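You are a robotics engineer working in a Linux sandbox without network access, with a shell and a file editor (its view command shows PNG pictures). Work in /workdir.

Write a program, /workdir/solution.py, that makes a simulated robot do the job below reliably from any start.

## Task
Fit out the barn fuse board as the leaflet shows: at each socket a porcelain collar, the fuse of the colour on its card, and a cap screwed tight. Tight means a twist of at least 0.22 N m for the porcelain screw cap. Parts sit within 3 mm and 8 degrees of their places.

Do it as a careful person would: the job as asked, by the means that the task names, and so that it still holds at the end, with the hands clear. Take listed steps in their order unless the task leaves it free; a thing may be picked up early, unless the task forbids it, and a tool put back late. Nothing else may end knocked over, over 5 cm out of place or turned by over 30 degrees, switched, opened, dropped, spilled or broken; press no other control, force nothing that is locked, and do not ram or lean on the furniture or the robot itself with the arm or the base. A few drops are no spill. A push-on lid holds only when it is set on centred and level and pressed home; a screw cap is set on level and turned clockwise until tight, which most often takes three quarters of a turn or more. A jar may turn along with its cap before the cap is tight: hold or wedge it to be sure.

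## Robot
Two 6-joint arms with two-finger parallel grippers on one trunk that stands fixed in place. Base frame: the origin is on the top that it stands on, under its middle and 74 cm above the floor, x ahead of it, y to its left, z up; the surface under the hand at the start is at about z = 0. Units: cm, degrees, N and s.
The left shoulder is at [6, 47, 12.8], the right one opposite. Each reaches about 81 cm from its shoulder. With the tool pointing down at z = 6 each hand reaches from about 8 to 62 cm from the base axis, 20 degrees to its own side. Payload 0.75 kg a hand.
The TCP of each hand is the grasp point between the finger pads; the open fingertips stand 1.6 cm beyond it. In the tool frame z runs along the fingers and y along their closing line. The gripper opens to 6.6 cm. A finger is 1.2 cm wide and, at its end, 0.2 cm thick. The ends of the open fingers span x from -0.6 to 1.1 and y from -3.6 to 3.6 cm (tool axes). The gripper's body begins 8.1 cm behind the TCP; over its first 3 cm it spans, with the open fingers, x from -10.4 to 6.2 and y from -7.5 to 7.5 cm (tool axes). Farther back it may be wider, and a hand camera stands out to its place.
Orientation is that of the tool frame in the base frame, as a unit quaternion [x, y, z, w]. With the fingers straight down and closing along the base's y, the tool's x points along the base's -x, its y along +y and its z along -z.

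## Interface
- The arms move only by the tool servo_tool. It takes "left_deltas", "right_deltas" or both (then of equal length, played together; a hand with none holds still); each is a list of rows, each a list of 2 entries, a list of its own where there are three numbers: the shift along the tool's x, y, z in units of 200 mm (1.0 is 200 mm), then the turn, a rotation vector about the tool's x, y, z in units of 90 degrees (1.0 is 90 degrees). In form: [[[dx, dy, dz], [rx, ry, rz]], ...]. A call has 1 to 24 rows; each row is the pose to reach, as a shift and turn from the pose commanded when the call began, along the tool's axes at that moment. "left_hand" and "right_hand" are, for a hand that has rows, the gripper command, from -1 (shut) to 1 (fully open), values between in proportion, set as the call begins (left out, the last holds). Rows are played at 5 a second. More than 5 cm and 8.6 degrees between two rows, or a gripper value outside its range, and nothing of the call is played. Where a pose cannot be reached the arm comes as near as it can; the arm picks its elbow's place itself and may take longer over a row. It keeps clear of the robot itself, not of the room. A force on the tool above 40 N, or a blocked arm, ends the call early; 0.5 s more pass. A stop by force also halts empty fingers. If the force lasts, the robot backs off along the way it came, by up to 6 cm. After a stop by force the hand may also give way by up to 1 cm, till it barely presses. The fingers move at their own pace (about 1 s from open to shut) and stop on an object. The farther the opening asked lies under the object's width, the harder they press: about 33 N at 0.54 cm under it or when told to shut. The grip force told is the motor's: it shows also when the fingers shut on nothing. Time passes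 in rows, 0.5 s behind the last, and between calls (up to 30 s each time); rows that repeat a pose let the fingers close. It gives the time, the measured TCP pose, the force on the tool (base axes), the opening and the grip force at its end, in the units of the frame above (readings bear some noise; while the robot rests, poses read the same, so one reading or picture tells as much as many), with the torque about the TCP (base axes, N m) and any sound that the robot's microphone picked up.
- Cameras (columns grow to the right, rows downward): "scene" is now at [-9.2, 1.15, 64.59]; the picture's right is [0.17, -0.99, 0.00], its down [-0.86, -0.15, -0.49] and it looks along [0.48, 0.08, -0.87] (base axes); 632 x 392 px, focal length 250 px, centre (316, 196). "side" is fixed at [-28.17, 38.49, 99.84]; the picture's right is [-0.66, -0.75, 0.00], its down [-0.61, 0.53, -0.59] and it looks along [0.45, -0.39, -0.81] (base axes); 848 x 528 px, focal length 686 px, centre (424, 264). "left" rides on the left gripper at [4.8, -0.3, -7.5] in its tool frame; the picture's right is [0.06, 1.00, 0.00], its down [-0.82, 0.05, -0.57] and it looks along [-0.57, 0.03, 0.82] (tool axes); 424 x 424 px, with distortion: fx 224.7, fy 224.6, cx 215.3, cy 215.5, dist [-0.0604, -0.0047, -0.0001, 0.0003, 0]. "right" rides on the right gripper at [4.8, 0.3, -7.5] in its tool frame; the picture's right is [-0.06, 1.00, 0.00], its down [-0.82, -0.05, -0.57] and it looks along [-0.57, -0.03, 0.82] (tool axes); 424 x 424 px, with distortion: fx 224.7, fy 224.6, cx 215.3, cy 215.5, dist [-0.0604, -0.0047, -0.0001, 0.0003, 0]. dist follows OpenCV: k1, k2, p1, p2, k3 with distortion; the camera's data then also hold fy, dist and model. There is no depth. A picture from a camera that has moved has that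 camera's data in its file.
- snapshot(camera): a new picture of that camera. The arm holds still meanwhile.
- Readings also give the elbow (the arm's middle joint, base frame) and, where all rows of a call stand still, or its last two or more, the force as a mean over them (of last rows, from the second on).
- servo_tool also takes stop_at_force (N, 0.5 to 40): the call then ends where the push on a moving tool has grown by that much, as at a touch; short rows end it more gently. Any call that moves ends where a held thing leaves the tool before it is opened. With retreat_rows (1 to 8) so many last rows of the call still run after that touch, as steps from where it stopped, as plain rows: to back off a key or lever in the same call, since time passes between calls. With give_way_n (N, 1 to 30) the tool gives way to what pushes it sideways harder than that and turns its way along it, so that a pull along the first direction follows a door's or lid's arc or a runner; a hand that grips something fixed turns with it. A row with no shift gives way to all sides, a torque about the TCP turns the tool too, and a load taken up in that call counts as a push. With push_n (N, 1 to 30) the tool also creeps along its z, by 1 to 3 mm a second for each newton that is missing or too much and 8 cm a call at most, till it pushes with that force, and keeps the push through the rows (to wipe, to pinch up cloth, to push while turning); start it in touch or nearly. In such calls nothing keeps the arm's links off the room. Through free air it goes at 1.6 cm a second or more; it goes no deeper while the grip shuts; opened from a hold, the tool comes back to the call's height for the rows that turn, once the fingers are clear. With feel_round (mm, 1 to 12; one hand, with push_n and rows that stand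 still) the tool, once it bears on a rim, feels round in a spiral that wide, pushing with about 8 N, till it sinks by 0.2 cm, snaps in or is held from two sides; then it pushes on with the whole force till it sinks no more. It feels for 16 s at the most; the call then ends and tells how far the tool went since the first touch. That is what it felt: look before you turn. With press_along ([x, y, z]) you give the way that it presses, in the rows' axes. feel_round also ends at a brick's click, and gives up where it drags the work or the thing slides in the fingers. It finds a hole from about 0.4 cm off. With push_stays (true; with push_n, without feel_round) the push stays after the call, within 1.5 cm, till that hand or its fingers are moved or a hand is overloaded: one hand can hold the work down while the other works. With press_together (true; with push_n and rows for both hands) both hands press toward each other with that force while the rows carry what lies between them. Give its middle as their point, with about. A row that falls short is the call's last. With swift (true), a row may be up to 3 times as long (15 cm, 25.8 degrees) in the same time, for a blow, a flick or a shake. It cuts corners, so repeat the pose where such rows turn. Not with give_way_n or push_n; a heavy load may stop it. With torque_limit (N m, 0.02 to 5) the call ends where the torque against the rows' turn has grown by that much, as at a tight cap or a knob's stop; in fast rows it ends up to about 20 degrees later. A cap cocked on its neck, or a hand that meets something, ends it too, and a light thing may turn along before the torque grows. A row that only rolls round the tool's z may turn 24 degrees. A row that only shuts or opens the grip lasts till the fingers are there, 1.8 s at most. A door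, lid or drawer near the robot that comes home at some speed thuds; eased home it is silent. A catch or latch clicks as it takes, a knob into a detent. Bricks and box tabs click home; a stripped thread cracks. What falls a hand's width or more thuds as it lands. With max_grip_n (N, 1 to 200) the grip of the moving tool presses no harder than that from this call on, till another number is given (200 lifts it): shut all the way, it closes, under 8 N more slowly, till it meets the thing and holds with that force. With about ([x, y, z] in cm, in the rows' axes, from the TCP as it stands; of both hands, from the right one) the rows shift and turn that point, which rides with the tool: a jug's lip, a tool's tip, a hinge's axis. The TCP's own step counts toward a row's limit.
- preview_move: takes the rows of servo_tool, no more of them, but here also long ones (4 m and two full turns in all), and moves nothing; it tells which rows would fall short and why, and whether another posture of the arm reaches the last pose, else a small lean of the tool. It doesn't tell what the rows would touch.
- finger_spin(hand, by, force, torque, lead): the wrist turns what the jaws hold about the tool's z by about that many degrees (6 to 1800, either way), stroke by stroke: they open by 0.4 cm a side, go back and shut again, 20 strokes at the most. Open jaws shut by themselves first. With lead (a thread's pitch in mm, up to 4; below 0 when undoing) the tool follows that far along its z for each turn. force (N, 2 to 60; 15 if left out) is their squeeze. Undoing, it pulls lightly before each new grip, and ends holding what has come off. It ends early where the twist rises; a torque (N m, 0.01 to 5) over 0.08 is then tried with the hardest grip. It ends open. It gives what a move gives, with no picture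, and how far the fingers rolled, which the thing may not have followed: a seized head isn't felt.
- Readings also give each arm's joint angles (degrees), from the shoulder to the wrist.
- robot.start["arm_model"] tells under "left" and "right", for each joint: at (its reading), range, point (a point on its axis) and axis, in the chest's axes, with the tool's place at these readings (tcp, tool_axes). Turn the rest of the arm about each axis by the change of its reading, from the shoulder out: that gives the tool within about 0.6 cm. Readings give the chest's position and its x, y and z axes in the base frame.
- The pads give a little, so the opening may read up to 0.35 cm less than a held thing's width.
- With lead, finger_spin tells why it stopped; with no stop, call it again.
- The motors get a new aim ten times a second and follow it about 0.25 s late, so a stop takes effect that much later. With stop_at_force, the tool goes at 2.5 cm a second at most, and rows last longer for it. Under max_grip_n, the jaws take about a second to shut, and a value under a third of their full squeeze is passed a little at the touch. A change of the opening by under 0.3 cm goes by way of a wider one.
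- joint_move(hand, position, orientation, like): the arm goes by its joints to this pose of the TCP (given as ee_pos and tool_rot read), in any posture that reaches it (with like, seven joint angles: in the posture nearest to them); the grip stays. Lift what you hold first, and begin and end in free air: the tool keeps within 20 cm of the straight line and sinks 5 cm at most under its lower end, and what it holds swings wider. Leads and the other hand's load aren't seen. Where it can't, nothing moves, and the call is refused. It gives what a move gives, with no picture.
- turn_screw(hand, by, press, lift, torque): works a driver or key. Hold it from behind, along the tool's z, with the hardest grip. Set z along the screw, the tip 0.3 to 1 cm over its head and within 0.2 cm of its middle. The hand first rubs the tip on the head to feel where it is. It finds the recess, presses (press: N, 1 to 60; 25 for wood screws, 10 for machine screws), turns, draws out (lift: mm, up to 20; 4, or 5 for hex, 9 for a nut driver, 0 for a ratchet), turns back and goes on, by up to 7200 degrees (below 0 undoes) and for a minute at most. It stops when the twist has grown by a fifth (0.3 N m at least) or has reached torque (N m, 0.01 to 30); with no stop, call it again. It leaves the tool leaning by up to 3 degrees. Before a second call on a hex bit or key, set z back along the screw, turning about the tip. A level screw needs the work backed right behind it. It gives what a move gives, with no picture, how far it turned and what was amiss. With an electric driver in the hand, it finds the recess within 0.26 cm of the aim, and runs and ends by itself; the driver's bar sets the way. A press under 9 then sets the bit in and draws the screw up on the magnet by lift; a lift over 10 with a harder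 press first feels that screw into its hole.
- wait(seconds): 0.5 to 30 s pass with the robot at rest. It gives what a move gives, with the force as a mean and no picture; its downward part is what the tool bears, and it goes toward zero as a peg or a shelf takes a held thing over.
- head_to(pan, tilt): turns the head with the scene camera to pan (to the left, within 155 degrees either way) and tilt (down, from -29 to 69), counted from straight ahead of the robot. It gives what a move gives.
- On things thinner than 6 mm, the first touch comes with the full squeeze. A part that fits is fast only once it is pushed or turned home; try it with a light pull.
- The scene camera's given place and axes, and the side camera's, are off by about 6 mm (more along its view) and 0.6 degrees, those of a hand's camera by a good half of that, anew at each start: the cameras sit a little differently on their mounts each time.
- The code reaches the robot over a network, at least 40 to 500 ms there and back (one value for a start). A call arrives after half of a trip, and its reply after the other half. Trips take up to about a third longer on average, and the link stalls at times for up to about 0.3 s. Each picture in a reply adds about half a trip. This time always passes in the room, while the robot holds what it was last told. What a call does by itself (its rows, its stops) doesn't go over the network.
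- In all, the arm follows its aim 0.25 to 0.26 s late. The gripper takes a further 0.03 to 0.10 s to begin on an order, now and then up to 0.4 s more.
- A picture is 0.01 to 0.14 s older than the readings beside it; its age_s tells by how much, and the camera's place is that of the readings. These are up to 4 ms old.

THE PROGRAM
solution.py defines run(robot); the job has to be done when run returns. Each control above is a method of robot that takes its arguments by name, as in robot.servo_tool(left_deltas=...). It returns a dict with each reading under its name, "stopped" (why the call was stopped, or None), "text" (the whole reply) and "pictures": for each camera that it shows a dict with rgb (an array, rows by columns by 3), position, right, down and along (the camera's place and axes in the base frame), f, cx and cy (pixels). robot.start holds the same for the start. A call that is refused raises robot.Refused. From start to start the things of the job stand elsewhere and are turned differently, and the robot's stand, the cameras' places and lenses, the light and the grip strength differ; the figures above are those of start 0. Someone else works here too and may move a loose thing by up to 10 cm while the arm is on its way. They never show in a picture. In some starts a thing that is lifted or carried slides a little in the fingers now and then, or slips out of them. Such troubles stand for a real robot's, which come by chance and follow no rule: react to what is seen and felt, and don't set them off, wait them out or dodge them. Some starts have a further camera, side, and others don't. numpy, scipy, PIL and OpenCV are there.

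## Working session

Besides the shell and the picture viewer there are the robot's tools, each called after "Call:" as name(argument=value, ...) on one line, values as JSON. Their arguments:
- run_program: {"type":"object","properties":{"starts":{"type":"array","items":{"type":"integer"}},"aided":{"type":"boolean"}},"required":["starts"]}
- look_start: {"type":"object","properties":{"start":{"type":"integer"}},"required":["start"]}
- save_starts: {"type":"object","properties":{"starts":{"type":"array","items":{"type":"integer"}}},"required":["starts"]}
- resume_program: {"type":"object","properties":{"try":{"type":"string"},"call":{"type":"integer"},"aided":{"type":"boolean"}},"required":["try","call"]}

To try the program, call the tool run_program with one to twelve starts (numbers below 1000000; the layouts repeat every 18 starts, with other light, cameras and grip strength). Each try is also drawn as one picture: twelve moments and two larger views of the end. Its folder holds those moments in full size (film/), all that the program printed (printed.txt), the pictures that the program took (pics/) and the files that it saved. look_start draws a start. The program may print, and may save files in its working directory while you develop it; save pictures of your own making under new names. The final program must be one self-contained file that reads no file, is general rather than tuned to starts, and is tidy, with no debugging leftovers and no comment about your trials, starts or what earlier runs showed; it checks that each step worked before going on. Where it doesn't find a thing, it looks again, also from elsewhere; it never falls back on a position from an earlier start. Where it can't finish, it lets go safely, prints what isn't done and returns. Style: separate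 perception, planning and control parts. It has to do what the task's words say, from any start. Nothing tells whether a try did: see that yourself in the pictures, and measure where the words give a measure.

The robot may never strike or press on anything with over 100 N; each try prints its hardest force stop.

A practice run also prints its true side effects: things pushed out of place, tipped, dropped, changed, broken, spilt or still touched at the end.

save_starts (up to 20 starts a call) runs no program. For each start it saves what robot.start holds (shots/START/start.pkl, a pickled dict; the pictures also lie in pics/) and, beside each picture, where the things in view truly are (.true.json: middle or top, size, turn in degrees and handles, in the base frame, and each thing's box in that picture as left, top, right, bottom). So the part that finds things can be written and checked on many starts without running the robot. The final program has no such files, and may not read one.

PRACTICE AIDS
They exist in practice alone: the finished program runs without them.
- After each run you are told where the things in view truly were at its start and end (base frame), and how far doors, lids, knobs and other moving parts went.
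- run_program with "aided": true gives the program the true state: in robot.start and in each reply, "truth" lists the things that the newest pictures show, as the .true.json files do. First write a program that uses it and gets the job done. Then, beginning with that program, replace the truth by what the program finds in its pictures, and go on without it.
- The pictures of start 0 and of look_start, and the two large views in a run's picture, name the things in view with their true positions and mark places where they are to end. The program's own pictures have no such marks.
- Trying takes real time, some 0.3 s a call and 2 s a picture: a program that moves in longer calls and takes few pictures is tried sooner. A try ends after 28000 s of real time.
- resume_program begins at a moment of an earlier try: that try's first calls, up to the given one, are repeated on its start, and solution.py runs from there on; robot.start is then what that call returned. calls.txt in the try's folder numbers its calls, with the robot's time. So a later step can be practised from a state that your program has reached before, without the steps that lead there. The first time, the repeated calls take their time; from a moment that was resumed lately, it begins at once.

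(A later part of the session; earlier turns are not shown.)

```bash
cd /workdir; cat src/e_planning.py src/f_control.py
```

```text
# ------------------------------------------------------------------ planning

TIP = 1.6                                                   # fingertips beyond the TCP
TIP_HEIGHT = {"collar": 0.2, "fuse": 3.4, "cap": 1.85}      # how far down an upright part the fingertips reach
GRIP_TOP = {"collar": 1.1, "fuse": 4.6, "cap": 3.5}
GRIP_MIDDLE = {"collar": 0.55, "fuse": 2.6, "cap": 2.15}
PITCHES = np.array([0, 12, 22, 30, 37]) * DEG               # of the fingers from a part's axis, to set it on a socket
RIGHTING_PITCHES = np.array([52, 60, 90, -128, 180]) * DEG  # and to stand a fallen part up again
HEADINGS = np.arange(-11, 13) * 15 * DEG
LEANS = [pose(turn=rot_y(lean * DEG)) for lean in (0, 1.5, -1.5, 3, -3, 4.5, -4.5)]    # of a part on its way in
RELAY_COST = 3.0                                            # of setting a part down on the way

Stance = namedtuple("Stance", "cost side tool")
Screwing = namedtuple("Screwing", "side axis first last")
NO_STANCE = Stance(np.inf, None, None)


def grip_on(kind, pitch):
    """The tool's pose in the frame of the part that it holds."""
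    half = (GRIP_TOP[kind] - TIP_HEIGHT[kind]) / 2
    turn = pointing_down(0, pitch)
    if abs(pitch) > 65 * DEG:
        return pose(UP * GRIP_MIDDLE[kind] - turn @ (0.3, 0, TIP - half), turn)
    height = TIP_HEIGHT[kind] + half * np.cos(pitch) + 0.6 * abs(np.sin(pitch))
    return pose(UP * height - turn @ (0.0 if kind == "cap" else 0.2, 0, TIP - half), turn)


def socket_grips(kind):
    return [grip_on(kind, pitch) for pitch in PITCHES]


def relay_grips(part):
    """The grips in which a part may be carried to another spot; for a fallen one also steep ones, and one by its ends."""
    if part.stands:
        return socket_grips(part.kind)
    by_ends = pose(UP * HEIGHT[part.kind] / 2, rot((90 * DEG, 0, 0))) @ pose((-0.3, 0, -1.0))
    return [grip_on(part.kind, pitch) for pitch in (*PITCHES, *RIGHTING_PITCHES)] + [by_ends]


def hover_rise(kind, axis=UP):
    """How far above its grip the hand looks at a part."""
    return HEIGHT[kind] - TIP_HEIGHT[kind] + 1.8 if axis[2] > 0.95 else 4.6


def opening_for(kind, grip):
    """The fingers' opening on their way to a grip."""
    return min(FULL_OPENING, Part(kind, inverse(grip)).width + 2.1)


def lean_cost(tool):
    return (angle_between(tool[:3, 2], -UP) / (22.6 * DEG)) ** 2


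def cheapest(stances):
    return stances[0] if stances else NO_STANCE


class Planner:
    def __init__(self, bench, calibration):
        self.bench, self.calibration = bench, calibration
        self.shunned = []       # tool poses that have led to a setback

    def clearance(self, side, path, opening, solids, held=None):
        """For each row of joint readings, the smallest gap between the arm and the solids or the bench."""
        balls = hand_balls(opening)
        if held is not None:
            balls = np.vstack([balls, part_balls(held)])
        above_bench = np.r_[balls[:, 2] < 0, np.ones(3, bool)] if held is None else True
        centres = []
        for q in path:
            links = chain(side, q + self.calibration.offsets(side, q))
            forearm = links.wrist + np.outer((0.25, 0.5, 0.75), links.elbow - links.wrist)
            centres.append(np.vstack([carry(links.tool, balls[:, :3]), forearm]))
        centres, radii = np.array(centres), np.r_[balls[:, 3], 4, 4, 4]
        gaps = np.minimum(distance_to(solids, centres), np.where(above_bench, centres[..., 2], 1e3))
        return (gaps - radii).min(1)

    def stances(self, side, tools, rise, opening, solids, facing=None):
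        """Those of the tool poses that the arm can come down to from rise above, cheapest first."""
        found = []
        for tool in tools:
            path = [self.calibration.joints(side, shifted(tool, UP * z)) for z in (0.2, rise / 2, rise)]
            if all(q is not None for q in path) and np.abs(path[0] - path[-1]).max() < 45 * DEG:
                found.append((tool, path))
        if not found:
            return []
        gaps = self.clearance(side, [q for _, path in found for q in path], opening, solids).reshape(-1, 3).min(1)
        stances = []
        for (tool, path), gap in zip(found, gaps):
            q = path[-1] / DEG
            cost = 2 * max(0, 1.8 - gap) ** 2 + 0.2 * max(0, 38 - q[2]) + 0.05 * max(0, 30 - q[4])
            cost += (q[3] / 70) ** 2 + (q[5] / 130) ** 4 + 0.05 * max(0, q[2] - 145) + lean_cost(tool)
            cost += 3 * sum(np.linalg.norm((tool - other)[:2, 3]) < 2.5 and np.linalg.norm((tool - other)[:3, :3]) < 0.5
                            for other in self.shunned)
            if facing is not None:
                cost += 0.6 * (angle_between(tool[:3, 1], facing) / (60 * DEG)) ** 2
            if gap > 0.25:
                stances.append(Stance(cost, side, tool))
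        return sorted(stances, key=lambda stance: stance.cost)

    def resting_stances(self, side, grip, part, place):
        """Stances in which the hand has the part in this grip while it rests at the place."""
        steepest = np.arctan2(-place[2, 1], -place[2, 0]) - np.arctan2(grip[1, 2], grip[0, 2])
        tools = [place @ pose(turn=rot_z(steepest + heading)) @ grip for heading in HEADINGS]
        tools = [tool for tool in tools if tool[2, 2] < -0.4 and abs(tool[2, 1]) < 0.2]
        return self.stances(side, tools, hover_rise(part.kind, place[:3, 2]), opening_for(part.kind, grip),
                            self.bench.solids(but_part=part))

    def socket_stances(self, side, grip, part, socket):
        kind, seat = part.kind, self.bench.socket(socket, SEAT[part.kind])
        tools = [seat @ pose(turn=rot_z(heading)) @ grip for heading in HEADINGS]
        rise = max(RIM[kind] - SEAT[kind] + 1.2, hover_rise(kind) - 0.8)
        return self.stances(side, tools, rise, 2 * RADIUS[kind] + 1.2, self.bench.solids(part, socket), seat[:3, 1])

    def best_pick(self, part, grips, onward, goal):
        """The cheapest way to pick the part in a grip in which onward gives a stance at the goal as well."""
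        best = NO_STANCE
        for grip, side in itertools.product(grips, SIDES):
            if not part.stands or 2 * lean_cost(grip) < best.cost:
                pick = cheapest(self.resting_stances(side, grip, part, part.place))
                cost = pick.cost + cheapest(onward(side, grip, part, goal)).cost if pick.cost < best.cost else np.inf
                best = pick._replace(cost=cost) if cost < best.cost else best
        return best

    def pick_for_socket(self, part, socket):
        return self.best_pick(part, socket_grips(part.kind), self.socket_stances, socket)

    def pick_for_place(self, part, place):
        return self.best_pick(part, relay_grips(part), self.resting_stances, place)

    def facing(self, side, held, socket):
        """The upright orientation in which the held part is best brought to the socket, or None."""
        for lean in LEANS:
            for stance in self.socket_stances(side, lean @ inverse(held.place), held, socket):
                return stance.tool @ held.place @ inverse(lean)
        return None

    def tool_for(self, side, held, place):
        """The tool's pose that puts the held part at the place, leaning it if the arm falls short."""
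        tools = [place @ lean @ inverse(held.place) for lean in LEANS]
        return next((tool for tool in tools if self.calibration.joints(side, tool) is not None), tools[0])

    def screwing(self, socket):
        """The arm, its tool's axis on the cap, and the wrist angles between which it has room to turn."""
        cap, solids = self.bench.socket(socket, SEAT["cap"]), self.bench.solids(but_socket=socket)
        sides = sorted(SIDES, key=lambda side: np.linalg.norm(cap[:2, 3] - SHOULDER[side][:2]))
        for lean, side in itertools.product(np.arange(0, 8, 1.5) * DEG, sides):
            x, y, _ = cap[:3, 3] - SHOULDER[side]
            tool = pose(carry(cap, grip_on("cap", 0)[:3, 3]), pointing_down(np.arctan2(y, x), lean))
            path = [self.calibration.joints(side, shifted(tool, UP * z)) for z in (-1.2, 0, hover_rise("cap"))]
            if all(q is not None for q in path):
                rolls = span(165 * DEG, 15 * DEG)
                gaps = self.clearance(side, [np.r_[path[0][:5], roll] for roll in rolls], 2 * RADIUS["cap"] + 2, solids)
                runs = [list(run) for clear, run in itertools.groupby(zip(rolls, gaps > 0.2), lambda x: x[1]) if clear]
                longest = max(runs, key=len, default=[])
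                if len(longest) > 4:
                    return Screwing(side, tool[:3, 2], longest[0][0], longest[-1][0])
        raise Setback("neither hand can turn the cap")

    def on_cap(self, plan, cap, rise):
        """Joint readings with the wrist's axis through the cap, at the start of a stroke."""
        turn = turn_onto(-UP, plan.axis) @ pointing_down()
        tool = pose(cap.middle + UP * (grip_on("cap", 0)[2, 3] - HEIGHT["cap"] / 2 + rise), turn)
        q = joints_for(plan.side, tool)
        if q is None:
            raise Setback(f"the {plan.side} arm cannot reach the cap")
        return np.r_[(q - self.calibration.offsets(plan.side, q))[:5], plan.first]

    def free_spots(self, part, cost, most):
        """Spots on the bench with room for the part and the fingers, cheapest first and well apart."""
        spots, found = grid(np.arange(6, 56, 1.5), span(40, 1.5)), []
        room = distance_to(self.bench.solids(but_part=part), np.c_[spots, np.ones(len(spots))])
        costs = np.where(room > 4.2, cost(spots) + 2 * np.maximum(0, 7 - room), np.inf)
        while len(found) < most and np.isfinite(costs.min()):
            found.append(spots[costs.argmin()])
            costs[np.linalg.norm(spots - found[-1], axis=1) < 4] = np.inf
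        return found

    def places_near(self, part, point):
        """Free places for a part near a point, the upright ones first."""
        spots = self.free_spots(part, lambda spots: np.linalg.norm(spots - point[:2], axis=1), 25)
        return list(itertools.chain(*zip(*(resting_poses(part.kind, spot, 45 * DEG) for spot in spots))))

    def relay_places(self, part):
        """Places that both hands get to; for a fallen part also ones in easy reach of one hand, and lying too."""
        def ranges(spots):
            return np.array([np.linalg.norm(spots - SHOULDER[side][:2], axis=1) for side in SIDES])

        def effort(spots):
            return np.abs(ranges(spots).min(0) - 36) + 0.3 * np.linalg.norm(spots - part.middle[:2], axis=1)

        shared = self.free_spots(part, lambda spots: ranges(spots).max(0), 4)
        if part.stands:
            return [pose((*spot, 0)) for spot in shared]
        return [place for spot in shared + self.free_spots(part, effort, 3)
                for place in resting_poses(part.kind, spot, 45 * DEG)]

    def way_to_socket(self, part, socket):
        """The cost of bringing the part to the socket, and where it is first set down (None if nowhere)."""
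        direct = self.pick_for_socket(part, socket).cost
        places = self.relay_places(part) if direct > 7 else []
        if not places:
            return direct, None
        grips = list(itertools.product(relay_grips(part), SIDES))
        holds = np.array([[cheapest(self.resting_stances(side, grip, part, place)).cost for grip, side in grips]
                          for place in [part.place, *places]])
        ends = [cheapest(self.socket_stances(side, grip, part, socket)).cost
                for grip, side in itertools.product(socket_grips(part.kind), SIDES)]
        moves = (holds[:, None] + holds).min(2) + RELAY_COST
        to_go = (holds[:, :len(ends)] + ends).min(1)
        for _ in range(3):
            to_go = np.minimum(to_go, (moves + to_go).min(1))
        by_way_of = (moves[0] + to_go)[1:]
        return (by_way_of.min(), places[by_way_of.argmin()]) if by_way_of.min() < direct else (direct, None)

    def lookout(self, side, point, turn, distance):
        """Joint readings at which the hand's camera has the point before the fingers at that range, or None."""
        eye = point - turn @ rot_y(-17 * DEG) @ UP * distance
        q = self.drawn_in(side, pose(eye - turn @ self.calibration.mounts[side][:3, 3], turn))
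        return q if q is not None and self.clearance(side, [q], FULL_OPENING, self.bench.solids())[0] > 2.5 else None

    def drawn_in(self, side, tool):
        """Joint readings for the pose, drawn in towards the shoulder as far as that needs, or None."""
        inward = unit((SHOULDER[side] - tool[:3, 3]) * (1, 1, 0))
        tries = (self.calibration.joints(side, shifted(tool, inward * draw)) for draw in range(12))
        return next((q for q in tries if q is not None), None)

    def raised(self, side, q, height):
        tool = self.calibration.tool(side, q)
        high = self.drawn_in(side, shifted(tool, UP * (height - tool[2, 3]))) if height > tool[2, 3] else None
        return q if high is None else high

    def route(self, side, start, goal, opening, held=None):
        """Joint waypoints from start to goal over all that is in the way."""
        solids = self.bench.solids()
        end_gaps = self.clearance(side, [start, goal], opening, solids, held)
        ends = np.array([self.calibration.tool(side, q)[:3, 3] for q in (start, goal)])
        far = np.linalg.norm(ends[0, :2] - ends[1, :2]) > 4
        lowest = (HEIGHT["fuse"] + (6.5 if held else 3.5)) * far
        heights = [lowest] + [max(lowest, *ends[:, 2]) + rise for rise in (0, 2, 4, 7, 11, 16)]
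        best = None
        for fold, height in itertools.product((0, 15 * DEG, 35 * DEG), heights):
            way = [start, self.raised(side, start, height), self.raised(side, goal, height), goal]
            if fold:
                way.insert(2, (way[1] + way[2]) / 2 + np.array([0, -1, 0.8, 0, 0.2, 0]) * fold)
            path = spaced_out(side, way, 1.0, 5 * DEG)
            tools = np.array([chain(side, q).tool[:3, 3] for q in path])
            wanted = np.min([gap + 0.35 * np.linalg.norm(tools - end, axis=1) - 0.3
                             for gap, end in zip(end_gaps, tools[[0, -1]])] + [np.full(len(path), 2.2)], 0)
            spare = (self.clearance(side, path, opening, solids, held) - wanted).min()
            if spare > 0:
                return way[1:]
            if best is None or spare > best[0]:
                best = spare, way[1:]
        if best[0] < -1.2:
            raise Setback("no clear way for the arm")
        return best[1]


def part_balls(part):
    """Balls that cover a part's rims."""
    angles = np.arange(8) * np.pi / 4
    rims = [arc(UP * z, RADIUS[part.kind] - 0.4, angles, UP).points for z in (0.4, HEIGHT[part.kind] - 0.4)]
    return np.c_[carry(part.place, np.concatenate(rims)), np.full(16, 0.45)]


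def spaced_out(side, waypoints, stride, turn):
    """Joint rows along the waypoints, from the first on, at most stride and turn apart."""
    rows = [waypoints[0]]
    for start, end in zip(waypoints, waypoints[1:]):
        if start is end:
            continue
        fractions = np.linspace(0, 1, 7)
        tools = [chain(side, start + (end - start) * fraction).tool for fraction in fractions]
        steps = np.array([step_between(a, b, a[:3, 3]) for a, b in zip(tools, tools[1:])])
        effort = max(np.linalg.norm(steps[:, :3], axis=1).max() * 6 / stride,
                     np.linalg.norm(steps[:, 3:], axis=1).max() * 6 / turn, np.abs(end - start).max() / (1.5 * turn))
        count = max(1, int(np.ceil(effort)))
        rows += [start + (end - start) * k / count for k in range(1, count + 1)]
    return rows


# ------------------------------------------------------------------- control

def read_joints(reply, side):
    """Joint angles that agree best with all the rounded readings of a reply."""
    told = np.delete(reply[f"{side}_joint angles"], 2) * DEG * JOINT_SIGNS[side]
    tool = pose(reply[f"{side}_ee_pos"], Rotation.from_quat(reply[f"{side}_tool_rot"]).as_matrix())
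    links = chain(side, told)
    slope = np.vstack([np.cross(links.axes, links.tool[:3, 3] - links.pivots).T, links.axes.T, np.eye(6)])
    miss = np.r_[step_between(links.tool, tool, links.tool[:3, 3]), np.zeros(6)]
    noise = np.r_[[0.01] * 3, [6e-4] * 9]
    return told + np.linalg.lstsq(slope / noise[:, None], miss / noise, rcond=None)[0]


def stated_mount(start, side):
    return inverse(chain(side, read_joints(start, side)).tool) @ camera_pose(start["pictures"][side])


class Arm:
    """Moves one arm by its joints, leading each by the amount that its weight and friction hold it back."""

    def __init__(self, robot, side, calibration):
        self.robot, self.side, self.calibration = robot, side, calibration
        self.take(robot.start)
        self.sent = self.q.copy()
        self.sent_is_known = False
        self.rising = np.zeros(6, bool)
        self.learned_lead = np.zeros((2, 6))
        self.held = None

    def take(self, reply):
        self.reply = reply
        self.q = read_joints(reply, self.side)
        self.opening = reply[f"{self.side}_opening"]

    @property
    def tool(self):
        return self.calibration.tool(self.side, self.q)

    def command_for(self, q):
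        load, way = joint_loads(self.side, q), np.where(self.rising, 1, -1)
        lead = (way * (0.15 + 0.75 * np.abs(load)) - 1.2 * load) * DEG
        return q + lead + np.where(self.rising, self.learned_lead[1], self.learned_lead[0])

    def anchor(self):
        """Rows count from the last command, which a stop leaves unknown; in free air this sets it anew."""
        if not self.sent_is_known:
            command = self.q - 1.2 * DEG * joint_loads(self.side, self.q)
            tool = chain(self.side, command).tool
            like = np.insert(command / DEG * JOINT_SIGNS[self.side], 2, 0)
            with contextlib.suppress(self.robot.Refused):
                self.take(self.robot.joint_move(hand=self.side, position=tool[:3, 3].tolist(), like=like.tolist(),
                                                orientation=Rotation.from_matrix(tool[:3, :3]).as_quat().tolist()))
                self.sent, self.sent_is_known = command, not self.reply["stopped"]

    def rows(self, commands):
        back = inverse(chain(self.side, self.sent).tool)
        steps = [back @ chain(self.side, q).tool for q in commands]
        return [[(step[:3, 3] / 20).tolist(), (rot_vector(step[:3, :3]) / (90 * DEG)).tolist()] for step in steps]

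    def play(self, rows, last, **options):
        """Play rows that end at the joint command last; tells whether they ran to their end."""
        self.take(self.robot.servo_tool(**{f"{self.side}_deltas": rows}, **options))
        ran = not self.reply["stopped"] and "out of reach" not in self.reply["text"]
        if ran and last is not None:
            self.sent = last
        else:
            self.sent, self.sent_is_known = self.q.copy(), False
        return ran

    def send(self, commands, **options):
        chunks = [commands[first:first + 24] for first in range(0, len(commands), 24)]
        return all(self.play(self.rows(chunk), chunk[-1], **options) for chunk in chunks)

    def fingers(self, opening):
        return {f"{self.side}_hand": float(np.clip(2 * opening / FULL_OPENING - 1, -1, 1))}

    def follow(self, waypoints, stride=2.5, learn=True, **options):
        rows = spaced_out(self.side, [self.q.copy()] + list(waypoints), stride, 5.5 * DEG)[1:]
        if len(rows) > 2:
            rows.insert(-1, 0.25 * rows[-2] + 0.75 * rows[-1])
        commands, turned_at = [], self.q
        for q in rows + rows[-1:]:
            moved = np.abs(q - turned_at) > 0.04 * DEG
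            self.rising = np.where(moved, q > turned_at, self.rising)
            turned_at = np.where(moved, q, turned_at)
            commands.append(self.command_for(q))
        if not self.send(commands, **options):
            raise Setback(f"the {self.side} arm was stopped: {self.reply['stopped'] or 'out of reach'}")
        if learn:
            short = np.clip(rows[-1] - self.q, -0.5 * DEG, 0.5 * DEG)
            lead = self.learned_lead + short * np.where([~self.rising, self.rising], 0.6, 0.3)
            middle, half = np.clip(lead.mean(0), -DEG, DEG), np.clip((lead[1] - lead[0]) / 2, -0.1 * DEG, 0.2 * DEG)
            self.learned_lead = middle + np.outer((-1, 1), half)

    def glide(self, tool, stride=1.0, **options):
        """Move the tool along a straight line."""
        start = self.tool
        step = step_between(start, tool, start[:3, 3])
        count = int(np.linalg.norm(step[:3]) / stride) + 1
        waypoints = [self.calibration.joints(self.side, nudged(start, step * k / count, start[:3, 3]))
                     for k in range(1, count + 1)]
        if waypoints[-1] is None:
            raise Setback(f"the {self.side} arm cannot reach there")
        self.follow([q for q in waypoints if q is not None], 1.5 * stride, **options)

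    def settle(self, tool, point, across, along, tries=5):
        """Bring a point that rides with the tool to its place, within across sideways and along in height."""
        for attempt in range(tries + 1):
            miss = step_between(self.tool, tool, carry(self.tool, point))
            if np.linalg.norm(miss[:2]) < across and abs(miss[2]) < along and np.linalg.norm(miss[3:]) < 1.2 * DEG:
                return True
            if attempt < tries:
                self.glide(tool, 0.6)
        return False

    def roll(self, angle, step, pitch=0.0, **options):
        """Turn the wrist alone, advancing by pitch for each full turn; tells whether nothing stopped it."""
        turns = np.linspace(0, angle, min(24, int(abs(angle) / step) + 1) + 1)[1:]
        rows = [[[0, 0, float(turn * pitch / (2 * np.pi) / 20)], [0, 0, float(turn / (90 * DEG))]] for turn in turns]
        goal = chain(self.side, self.sent).tool @ pose(UP * angle * pitch / (2 * np.pi), rot_z(angle))
        return self.play(rows, joints_for(self.side, goal), **options)

    @property
    def twist(self):
        """The torque with which the wrist turns clockwise, seen from behind the tool."""
        return -float(np.dot(self.reply[f"{self.side}_ft_torque"], self.tool[:3, 2]))

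    def holds(self, width):
        return abs(self.opening - width + 0.1) < 0.4

    def grip(self, opening):
        """Set the fingers' opening, or shut them, and give them time to get there."""
        self.send([self.sent] * (4 + int(abs(opening - self.opening) * 0.6)), **self.fingers(opening))

    def picture(self):
        """A picture of the hand's camera; the arm's readings are brought up to its moment."""
        picture = self.robot.snapshot(camera=self.side)["pictures"][self.side]
        q = joints_for(self.side, camera_pose(picture) @ inverse(self.calibration.mounts[self.side]))
        if q is not None and np.abs(q - self.q).max() < 3 * DEG:
            self.q = q
        return picture

    def view(self, picture=None):
        picture = picture or self.picture()
        view = View(picture, self.calibration.camera(self.side, self.q))
        mask_hand(view, self.tool, self.opening)
        return view
```

```bash
cd /workdir; cat src/g_job.py
```

```text
# ------------------------------------------------------------------- the job

HEAD_POSES = ((0, 63), (18, 58), (-18, 58), (0, 69), (0, 50))
# Views of the board for calibration: place along it, heading (both towards the arm's own side), pitch, range.
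CALIBRATION_VIEWS = ((5, 0, 0, 23), (3, -35, 25, 19), (9, 30, 0, 16), (-3, -55, 28, 18), (8, 0, -14, 17),
                     (6, -70, 6, 16), (0, -20, 15, 15))
# Places (x, and y towards the arm's own side) over which a hand's camera looks for parts.
LOOKOUTS = ((45, 38), (46, 14), (26, 6), (14, 22))
TIGHT_TWIST = 0.42      # N m at the motor: the 0.22 N m that is asked, the wrist's friction and a margin
TRIES = 7
HELD_BIAS = {"collar": (-0.11, 0, -0.04)}      # from where a held part is seen to where it is, in the tool frame
# Where a part is aimed at the first go and after each miss: ahead of the socket's axis, and to its side.
DITHER = ((0, 0), (0, 0), (-0.13, 0), (0.13, 0), (0, 0.13), (0, -0.13), (-0.25, 0), (0.25, 0))


class Job:
    def __init__(self, robot):
        self.robot = robot
        self.calibration = Calibration({side: stated_mount(robot.start, side) for side in SIDES})
        self.arms = {side: Arm(robot, side, self.calibration) for side in SIDES}
        self.bench = self.planner = None
        self.prepared = False
        self.busy = None        # the arm that is away from its rest
        self.target = None      # the tool pose that it was last sent to
        self.at_hand = None     # the part that is being dealt with, where it was last known to be
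        self.misses = []        # parts that were not there when a hand came for them
        self.setbacks, self.upset = 0, False

    # Moving about

    def rest_joints(self, side):
        return joints_for(side, pose((27, SHOULDER[side][1], 22), pointing_down()))

    def travel(self, arm, q, opening=None):
        if q is None:
            raise Setback(f"the {arm.side} arm cannot reach there")
        if self.busy not in (None, arm):
            self.park()
        self.busy = arm
        arm.anchor()
        way = self.planner.route(arm.side, arm.q, q, max(arm.opening, opening or 0), arm.held)
        arm.follow(way, **(arm.fingers(opening) if opening else {}))

    def travel_to(self, arm, tool, opening=None):
        self.target = tool
        self.travel(arm, self.calibration.joints(arm.side, tool), opening)

    def park(self):
        if self.busy:
            self.travel(self.busy, self.rest_joints(self.busy.side))
            self.busy = None

    def lift(self, arm, rise):
        way = [self.planner.raised(arm.side, arm.q, arm.tool[2, 3] + rise * k / 3) for k in (1, 2, 3)]
        arm.follow(way, 1.5, learn=arm.sent_is_known)

    # Looking

    def head_views(self):
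        """Views from the head; after each setback they begin with another."""
        for index in range(len(HEAD_POSES)):
            pan, tilt = HEAD_POSES[(self.setbacks + index) % len(HEAD_POSES)]
            self.robot.head_to(pan=pan, tilt=tilt)
            picture = self.robot.snapshot(camera="scene")["pictures"]["scene"]
            yield View(picture, camera_pose(picture))

    def prepare(self):
        """Find the board and calibrate both arms on it."""
        for arm in self.arms.values():
            rest = chain(arm.side, self.rest_joints(arm.side)).tool
            arm.anchor()
            arm.glide(shifted(rest, UP * max(0, arm.tool[2, 3] - rest[2, 3])), 2.0, **arm.fingers(FULL_OPENING))
        for view in self.head_views():
            if found := find_board(view):
                break
        else:
            raise Setback("the fuse board was not found")
        board, colours = found
        self.bench = Bench(board, colours, find_leaflet(view, board), find_block(view, board))
        self.planner = Planner(self.bench, self.calibration)
        self.calibration.expect_board(board)
        for arm in self.arms.values():
            self.calibrate(arm)
        self.bench.leaflet, self.bench.block = (None if place is None else self.bench.board @ inverse(board) @ place
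                                                for place in (self.bench.leaflet, self.bench.block))
        self.prepared = True

    def calibrate(self, arm):
        own, seen = np.sign(SHOULDER[arm.side][1]), 0
        for along, heading, pitch, distance in CALIBRATION_VIEWS:
            q = self.planner.lookout(arm.side, carry(self.bench.board, (-2.5, own * along, 3)),
                                     pointing_down(own * heading * DEG, pitch * DEG), distance if seen else 23)
            if q is None:
                continue
            self.travel(arm, q)
            picture = arm.picture()
            fingers = finger_fit(picture, self.calibration.mounts[arm.side], arm.opening)
            if fingers.support > 0.55:
                self.calibration.saw_fingers(arm.side, fingers)
            seen += self.see_board(arm, arm.view(picture), search=3.5 if seen < 4 else 1.5) is not None
        if seen < 3:
            raise Setback(f"the {arm.side} hand's camera did not find the board")

    def see_board(self, arm, view, search=0.0):
        """The board's pose as this view has it, or None if too little of it shows."""
        bench, expected = self.bench, self.bench.board
        pivot = carry(expected, np.clip(carry(inverse(expected), arm.tool[:3, 3]), (-4, -12, 0), (0, 12, NECK_TOP)))

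        def edges_for(eye):
            return board_edges(eye, bench.colours, bench.bare())

        start = expected
        if search:
            edges = board_edges(carry(inverse(expected), view.eye), bench.colours, bench.bare(), 1.0)
            steps = grid(span(search, 0.3), span(search, 0.3), [0], [0], [0], span(8 * DEG, 2.5 * DEG))
            places = np.array([nudged(expected, step, pivot) for step in steps])
            start = places[sweep(view, edges, places, 3.0).argmax()]
        fit = fit_edges(view, edges_for, start, pivot, doubt_of(1.0, 3 * DEG) if search else doubt_of(0.3, DEG),
                        solids=bench.solids(), reaches=(10, 7, 4, 3, 2, 2) if search else (5, 3, 2, 2))
        if fit.support < 0.5 or fit.count < 45:
            return None
        self.calibration.saw_board(arm.side, arm.q, view, fit, pivot)
        seen = inverse(view.place) @ fit.place
        view.place, bench.board = self.calibration.camera(arm.side, arm.q), self.calibration.board()
        prior = np.linalg.inv(doubt_of(0.1, 0.3 * DEG))
        step = np.linalg.solve(fit.information + prior,
                               fit.information @ step_between(bench.board, view.place @ seen, pivot))
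        return nudged(bench.board, step, pivot)

    def overviews(self):
        """Wide views of the bench: from the head, and then from the hands."""
        self.park()
        for view in self.head_views():
            align_on_board(view, self.bench)
            yield view
        for arm, (x, y) in itertools.product(self.arms.values(), LOOKOUTS):
            shoulder = SHOULDER[arm.side]
            spot = np.array([x, y * np.sign(shoulder[1]), 21])
            q = self.planner.drawn_in(arm.side, pose(spot, pointing_down(np.arctan2(*(spot - shoulder)[1::-1]), 15 * DEG)))
            if q is not None and self.planner.clearance(arm.side, [q], FULL_OPENING, self.bench.solids())[0] > 3:
                self.travel(arm, q, FULL_OPENING)
                yield arm.view()

    def survey(self, sure_of=None):
        """List the loose parts anew, but for the fallen ones and the one that is sure.

        What a hand has looked for in vain counts for less, and after two such looks for nothing.
        """
        kept = [part for part in self.bench.loose if part is sure_of or not part.stands]
        found = [(np.inf, part) for part in kept]
        for view in self.overviews():
            for part in kept:
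                mask_part(view, part)
            for sureness, part in find_loose_parts(view, self.bench):
                misses = sum(miss.sort == part.sort and np.linalg.norm(miss.middle - part.middle) < 2.5
                             for miss in self.misses)
                found.append((sureness * 0.6 ** misses * (misses < 2), part))
            self.bench.loose, complete = surest_parts(found, self.bench.wanted())
            if complete:
                return

    def close_views(self, point):
        """Spots on the bench, outward from the point, each with a view of it from a hand."""
        spots = point[:2] + grid(*[span(120, 15)] * 2)
        for spot in sorted(spots[spots[:, 0] > -8], key=lambda spot: np.linalg.norm(spot - point[:2])):
            offsets = {arm: spot - SHOULDER[side][:2] for side, arm in self.arms.items()}
            for arm in sorted(offsets, key=lambda arm: np.linalg.norm(offsets[arm]) - 15 * (arm is self.busy)):
                heading = np.arctan2(*offsets[arm][::-1]) + (0, 35, -35)[self.setbacks % 3] * DEG
                q = self.planner.lookout(arm.side, np.r_[spot, 1], pointing_down(heading, -8 * DEG), 22)
                if q is not None:
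                    self.travel(arm, q, FULL_OPENING)
                    yield spot, arm.view()
                    break

    def search(self, lost):
        """Look for a lost part, however it has fallen; if it is found, it is listed as loose and returned."""
        for spot, view in self.close_views(lost.middle):
            part = Part(lost.kind, pose((*spot, 0)), lost.colour)
            part.place = find_stray(view, self.bench, part, 16, 0.72)
            if part.place is not None:
                self.bench.loose.append(part)
                return part
        return None

    def see_loose(self, view, part, reach):
        """Bring a loose part's place up to date, within reach of where it was thought to be."""
        bench = self.bench
        place = find_standing(view, bench, part, reach) if part.stands else find_stray(view, bench, part, reach, 0.45)
        if place is None:
            self.misses.append(part)
            raise Setback(f"the {part} is not where it was")
        if part.kind == "collar" and place[:3, 2] @ part.axis < -0.5:      # a collar is the same either way round
            place = place @ pose(UP * HEIGHT["collar"], rot_y(np.pi))
        part.place = spun_like(place, part.place)

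    def see_held(self, arm, view, solids=()):
        """Measure where the held part sits in the fingers."""
        held, tool = arm.held, arm.tool
        doubt = doubt_of((0.4, 0.08, 0.4), np.array([1.5, 8, 1.5]) * DEG, tool[:3, :3])
        slides = grid(span(1.0, 0.2), [0], span(1.4, 0.2), [0], span(30 * DEG, 5 * DEG), [0])
        place = fit_part(view, held.moved(tool), carry(tool, UP), doubt,
                         slides @ np.kron(np.eye(2), tool[:3, :3].T), solids)
        if place is None or not arm.holds(held.width):
            raise Setback(f"the {held} is not seen in the fingers")
        held.place = shifted(inverse(tool) @ place, HELD_BIAS.get(held.kind, 0))

    def views_of(self, arm, point):
        """Views of a point: from where the hand is, and then from other sides."""
        yield arm.view()
        tools = [pose(point + UP * 5.5, pointing_down(heading, pitch)) for heading in HEADINGS for pitch in PITCHES[:3]]
        used = [arm.tool]
        for stance in self.planner.stances(arm.side, tools, 0.5, arm.opening, self.bench.solids()):
            if len(used) < 3 and all(angle_between(stance.tool[:3, 1], tool[:3, 1]) > 40 * DEG for tool in used):
                used.append(stance.tool)
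                self.travel_to(arm, stance.tool)
                yield arm.view()

    def see_fitted(self, view, part, socket):
        """Whether the part is seen on the socket; if so, its place is brought up to date."""
        heights = np.linspace(CAP_HOME, SEAT["cap"], 5) if part.kind == "cap" else [SEAT[part.kind]]
        place = fit_on_socket(view, part, self.bench.socket(socket), heights, self.bench.solids(but_part=part))
        if place is not None:
            part.place = place
        return place is not None

    def confirm_fitted(self, arm, part, socket):
        top = carry(self.bench.socket(socket), UP * (SEAT[part.kind] + HEIGHT[part.kind]))
        if not any(self.see_fitted(view, part, socket) for view in self.views_of(arm, top)):
            raise Setback(f"the {part} is not seen on its seat")

    def aim(self, arm, socket):
        """Look at the held part and the board; gives the socket's pose."""
        view = arm.view()
        self.see_held(arm, view, self.bench.fixed_solids())
        mask_part(view, arm.held.moved(arm.tool))
        board = self.see_board(arm, view)
        return (self.bench.board if board is None else board) @ pose((0, SOCKET_Y[socket], 0))

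    # Handling

    def pick(self, part, choose):
        """Take hold of a part and lift it; choose gives the stance for the part where it is."""
        self.at_hand = part
        for _ in range(3):
            stance, planned = choose(), part.place
            if stance is NO_STANCE:
                raise Setback(f"no hand can take the {part} where it is")
            arm, grip, rise = self.arms[stance.side], inverse(planned) @ stance.tool, hover_rise(part.kind, part.axis)
            self.travel_to(arm, shifted(stance.tool, UP * rise), opening_for(part.kind, grip))
            self.see_loose(arm.view(), part, 3.5)
            change = step_between(planned, part.place, part.middle)
            if np.linalg.norm(change[:3]) < 1.0 and np.linalg.norm(change[3:]) < 10 * DEG:
                break
        else:
            raise Setback(f"the {part} does not stay in one place")
        arm.settle(shifted(part.place @ grip, UP * (rise - 1.2)), UP, 0.2, 0.3, 2)
        arm.settle(shifted(part.place @ grip, UP * 0.3), UP, 0.2, 0.3, 1)
        if part.stands:
            self.see_loose(arm.view(), part, 0.9)
        arm.settle(part.place @ grip, UP, 0.12, 0.12, 4)
        arm.grip(0)
        held = Part(part.kind, spun_like(inverse(arm.tool) @ part.place, inverse(grip_on(part.kind, 0))), part.colour)
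        if not arm.holds(held.width):
            raise Setback(f"the fingers did not close on the {part}")
        self.bench.loose.remove(part)
        arm.held = held.moved(pose((0, -held.middle[1], 0)))
        self.lift(arm, rise)
        self.see_held(arm, arm.view())
        return arm

    def let_go(self, arm):
        """Ease the push, open the fingers and lift them clear; gives the part where it was left."""
        arm.glide(shifted(arm.tool, UP * 0.03), learn=False)
        part, opening = arm.held.moved(arm.tool), min(FULL_OPENING, arm.held.width + 1.2)
        self.at_hand, arm.held = part, None
        arm.grip(opening)
        self.lift(arm, hover_rise(part.kind, part.axis) - 0.8)
        return part

    def put_down(self, arm, places):
        """Set the held part down at the first of the places that the hand can get to."""
        held = arm.held
        stances = next(filter(None, (self.planner.resting_stances(arm.side, inverse(held.place), held, place)
                                     for place in places)), None)
        if stances is None:
            raise Setback(f"there is no place to put the {held} down")
        place = stances[0].tool @ held.place
        self.travel_to(arm, shifted(stances[0].tool, UP * hover_rise(held.kind, place[:3, 2])))
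        with contextlib.suppress(Setback):
            self.see_held(arm, arm.view())
        for height in (0.6, 0.12):
            arm.settle(self.planner.tool_for(arm.side, held, shifted(place, UP * height)), held.place[:3, 3], 0.4, 0.1, 4)
        part = self.let_go(arm)
        self.bench.loose.append(part)
        return part

    def press_in(self, arm, axis, height, beyond):
        """Lower the held part's foot along the axis, aiming beyond the height; tells whether it got down there."""
        def tool_at(offset):
            return self.planner.tool_for(arm.side, arm.held, shifted(axis, offset))

        def foot():
            return (arm.tool @ arm.held.place)[2, 3] - axis[2, 3]

        arm.glide(tool_at(UP * (height - beyond)), 0.25, learn=False)
        if foot() > height + 0.25:
            ring = arc(UP * max(height - beyond, foot() - 0.5), 0.3, np.arange(9) * np.pi / 4, UP).points
            way = [self.calibration.joints(arm.side, tool_at(offset)) for offset in (*ring, ring.mean(0))]
            arm.follow([q for q in way if q is not None] or [arm.q], 0.2, learn=False)
            if foot() < ring[0, 2] + 0.25:
                arm.glide(tool_at(UP * (height - beyond)), 0.25, learn=False)
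        return foot() < height + 0.25

    def insert(self, arm, socket):
        """Set the held part on its seat, let go of it and check that it is there."""
        held, kind = arm.held, arm.held.kind
        facing = self.planner.facing(arm.side, held, socket)
        if facing is None:
            raise Setback(f"the {held} cannot be set on its socket as it is held")

        def over(axis, rise):
            return self.planner.tool_for(arm.side, held, shifted(axis, UP * (RIM[kind] + rise)))

        def aimed(offset):
            return spun_like(self.aim(arm, socket), facing) @ pose((*offset, 0))

        self.travel_to(arm, over(spun_like(self.bench.socket(socket), facing), 1.4))
        for offset in DITHER:
            for rise, across in ((0.55, 0.12), (0.35, 0.07)):
                axis = aimed(offset)
                arm.settle(over(axis, rise), held.place[:3, 3], across, 0.2, 4)
            if self.press_in(arm, axis, RIM[kind] - 0.7, 0.0) and self.press_in(arm, axis, SEAT[kind], 0.45):
                break
            self.lift(arm, RIM[kind] + 0.8 - (arm.tool @ held.place)[2, 3])
        else:
            raise Setback(f"the {held} does not go onto its socket")
        part = self.let_go(arm)
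        self.confirm_fitted(arm, part, socket)
        self.bench.fitted[socket][kind], self.at_hand = part, None

    def fit(self, kind, socket):
        """Bring a part to its socket, a fallen one first, by way of the bench if no hand can do it in one go."""
        planner, sort = self.planner, self.bench.sort_for(kind, socket)
        ways = [(*planner.way_to_socket(part, socket), part) for part in self.bench.loose if part.sort == sort]
        if not ways:
            self.at_hand = Part(kind, self.bench.board, sort if kind == "fuse" else None)
            raise Setback(f"no {self.at_hand} is in sight")
        _, place, part = min(ways, key=lambda way: way[0] + 100 * way[2].stands)
        for _ in range(5):
            if place is None:
                break
            arm = self.pick(part, lambda: planner.pick_for_place(part, place))
            part = self.put_down(arm, [place])
            self.see_loose(arm.view(), part, 1.5)
            _, place = planner.way_to_socket(part, socket)
        self.insert(self.pick(part, lambda: planner.pick_for_socket(part, socket)), socket)

    def tighten(self, socket):
        """Screw a cap down stroke by stroke, until it takes the twist and is seen to be home."""
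        plan, cap = self.planner.screwing(socket), self.bench.fitted[socket]["cap"]
        arm, opening = self.arms[plan.side], 2 * RADIUS["cap"] + 1.5
        self.travel(arm, self.planner.on_cap(plan, cap, hover_rise("cap") - 0.5), opening)
        arm.settle(self.calibration.tool(arm.side, self.planner.on_cap(plan, cap, 2.2)), UP, 0.25, 0.3, 3)
        for _ in range(3 + int(5 * 2 * np.pi / (plan.last - plan.first))):
            seen = self.see_fitted(arm.view(), cap, socket)
            to_go = cap.place[2, 3] - CAP_HOME
            arm.settle(self.calibration.tool(arm.side, self.planner.on_cap(plan, cap, 0)), UP, 0.1, 0.2, 4)
            arm.grip(0)
            if not arm.holds(2 * RADIUS["cap"]):
                if cap.place[2, 3] > SEAT["cap"] - 0.2 and not seen:
                    self.at_hand = self.bench.fitted[socket].pop("cap")
                raise Setback("the fingers did not close on the cap")
            if cap.place[2, 3] > SEAT["cap"] - 0.2:
                arm.glide(shifted(arm.tool, UP * -0.3), learn=False)
            tight = self.turn_cap(arm, plan.last, seen * (to_go - 0.2) / THREAD_PITCH * 2 * np.pi)
            arm.grip(opening)
            if tight:
                self.lift(arm, hover_rise("cap") - 0.8)
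                self.confirm_fitted(arm, cap, socket)
                if cap.place[2, 3] > CAP_HOME + 0.4:
                    raise Setback("the cap jams before it is home")
                self.bench.tight.add(socket)
                return
            arm.roll(plan.first - arm.q[5], 20 * DEG)
        raise Setback("the cap does not get tight")

    def turn_cap(self, arm, last, free):
        """Turn the gripped cap until the wrist is at the angle last, or the cap is tight; tells whether it is.

        The thread is known to run on for the angle free; beyond that the cap is turned slowly.
        """
        brisk_until = min(last - 6 * DEG, arm.q[5] + free)
        while last - arm.q[5] > 10 * DEG:
            step, until = (6 * DEG, brisk_until) if brisk_until - arm.q[5] > 10 * DEG else (2 * DEG, last - 6 * DEG)
            ran = arm.roll(min(24 * step, until - arm.q[5]), step, THREAD_PITCH, torque_limit=0.2)
            if (not ran or arm.twist > 0.2) and self.takes_twist(arm):
                return True
        return False

    def takes_twist(self, arm):
        """Turn on by single degrees; tells whether the twist builds up before the cap gives way."""
        began = arm.q[5]
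        for _ in range(16):
            if arm.twist > TIGHT_TWIST:
                return True
            if arm.q[5] > began + 8 * DEG:
                return False
            arm.send([arm.sent + np.r_[np.zeros(5), DEG]] * 3)
        raise Setback("the wrist does not turn")

    # Going through the job

    def free_hand(self):
        """Get the busy hand empty and up out of the way."""
        arm = self.busy
        if arm is None:
            return
        arm.grip(0 if arm.held else min(FULL_OPENING, arm.opening + 1.2))
        if arm.held and not arm.holds(arm.held.width):
            self.at_hand, self.target, arm.held = arm.held.moved(arm.tool), None, None
        if self.target is not None:
            self.planner.shunned.append(self.target)
        self.lift(arm, max(1.0, 13 - arm.tool[2, 3]))
        if arm.held:
            self.put_down(arm, self.planner.places_near(arm.held, arm.tool[:3, 3]))

    def recover(self):
        """After a setback: free the hand, find the part that was at hand again and look over the bench."""
        self.free_hand()
        lost, bench = self.at_hand, self.bench
        bench.loose = [part for part in bench.loose if part is not lost]
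        found = self.search(lost) if lost and bench.lacks(lost.sort) else None
        self.at_hand = self.target = None
        self.survey(found)

    def attempt(self, step, *arguments):
        """Try a step until it works, or too often."""
        for _ in range(TRIES):
            try:
                if self.upset and self.prepared:
                    self.recover()
                self.upset = False
                step(*arguments)
                break
            except (Setback, self.robot.Refused) as trouble:
                print(f"Setback: {trouble}.")
                self.setbacks, self.upset = self.setbacks + 1, True
        if self.planner:
            self.planner.shunned.clear()

    def complete(self, kind, socket):
        if kind not in self.bench.fitted[socket]:
            self.fit(kind, socket)
        if kind == "cap":
            self.tighten(socket)

    def work(self):
        """All collars, then all fuses, then all caps; each time from the socket farthest from where they stand."""
        bench = self.bench
        for index, kind in enumerate(KINDS):
            self.attempt(self.survey)
            supply = np.mean([part.place[1, 3] for part in bench.loose if part.kind == kind] or [0])
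            for socket in sorted(SOCKETS, key=lambda socket: -abs(bench.socket(socket)[1, 3] - supply)):
                if len(bench.fitted[socket]) == index:
                    self.attempt(self.complete, kind, socket)

    def undone(self):
        if self.bench is None:
            return ["the whole board"]
        lacking = [f"the {kind} at the {self.bench.colours[socket]} card"
                   for socket in SOCKETS for kind in KINDS if kind not in self.bench.fitted[socket]]
        return lacking + [f"tightening at the {self.bench.colours[socket]} card"
                          for socket in SOCKETS if socket not in self.bench.tight]


def run(robot):
    job = Job(robot)
    job.attempt(job.prepare)
    if job.prepared:
        job.work()
    job.attempt(job.park)
    undone = job.undone()
    print("Not done: " + "; ".join(undone) if undone else "All four sockets are fitted out and their caps are tight.")
```

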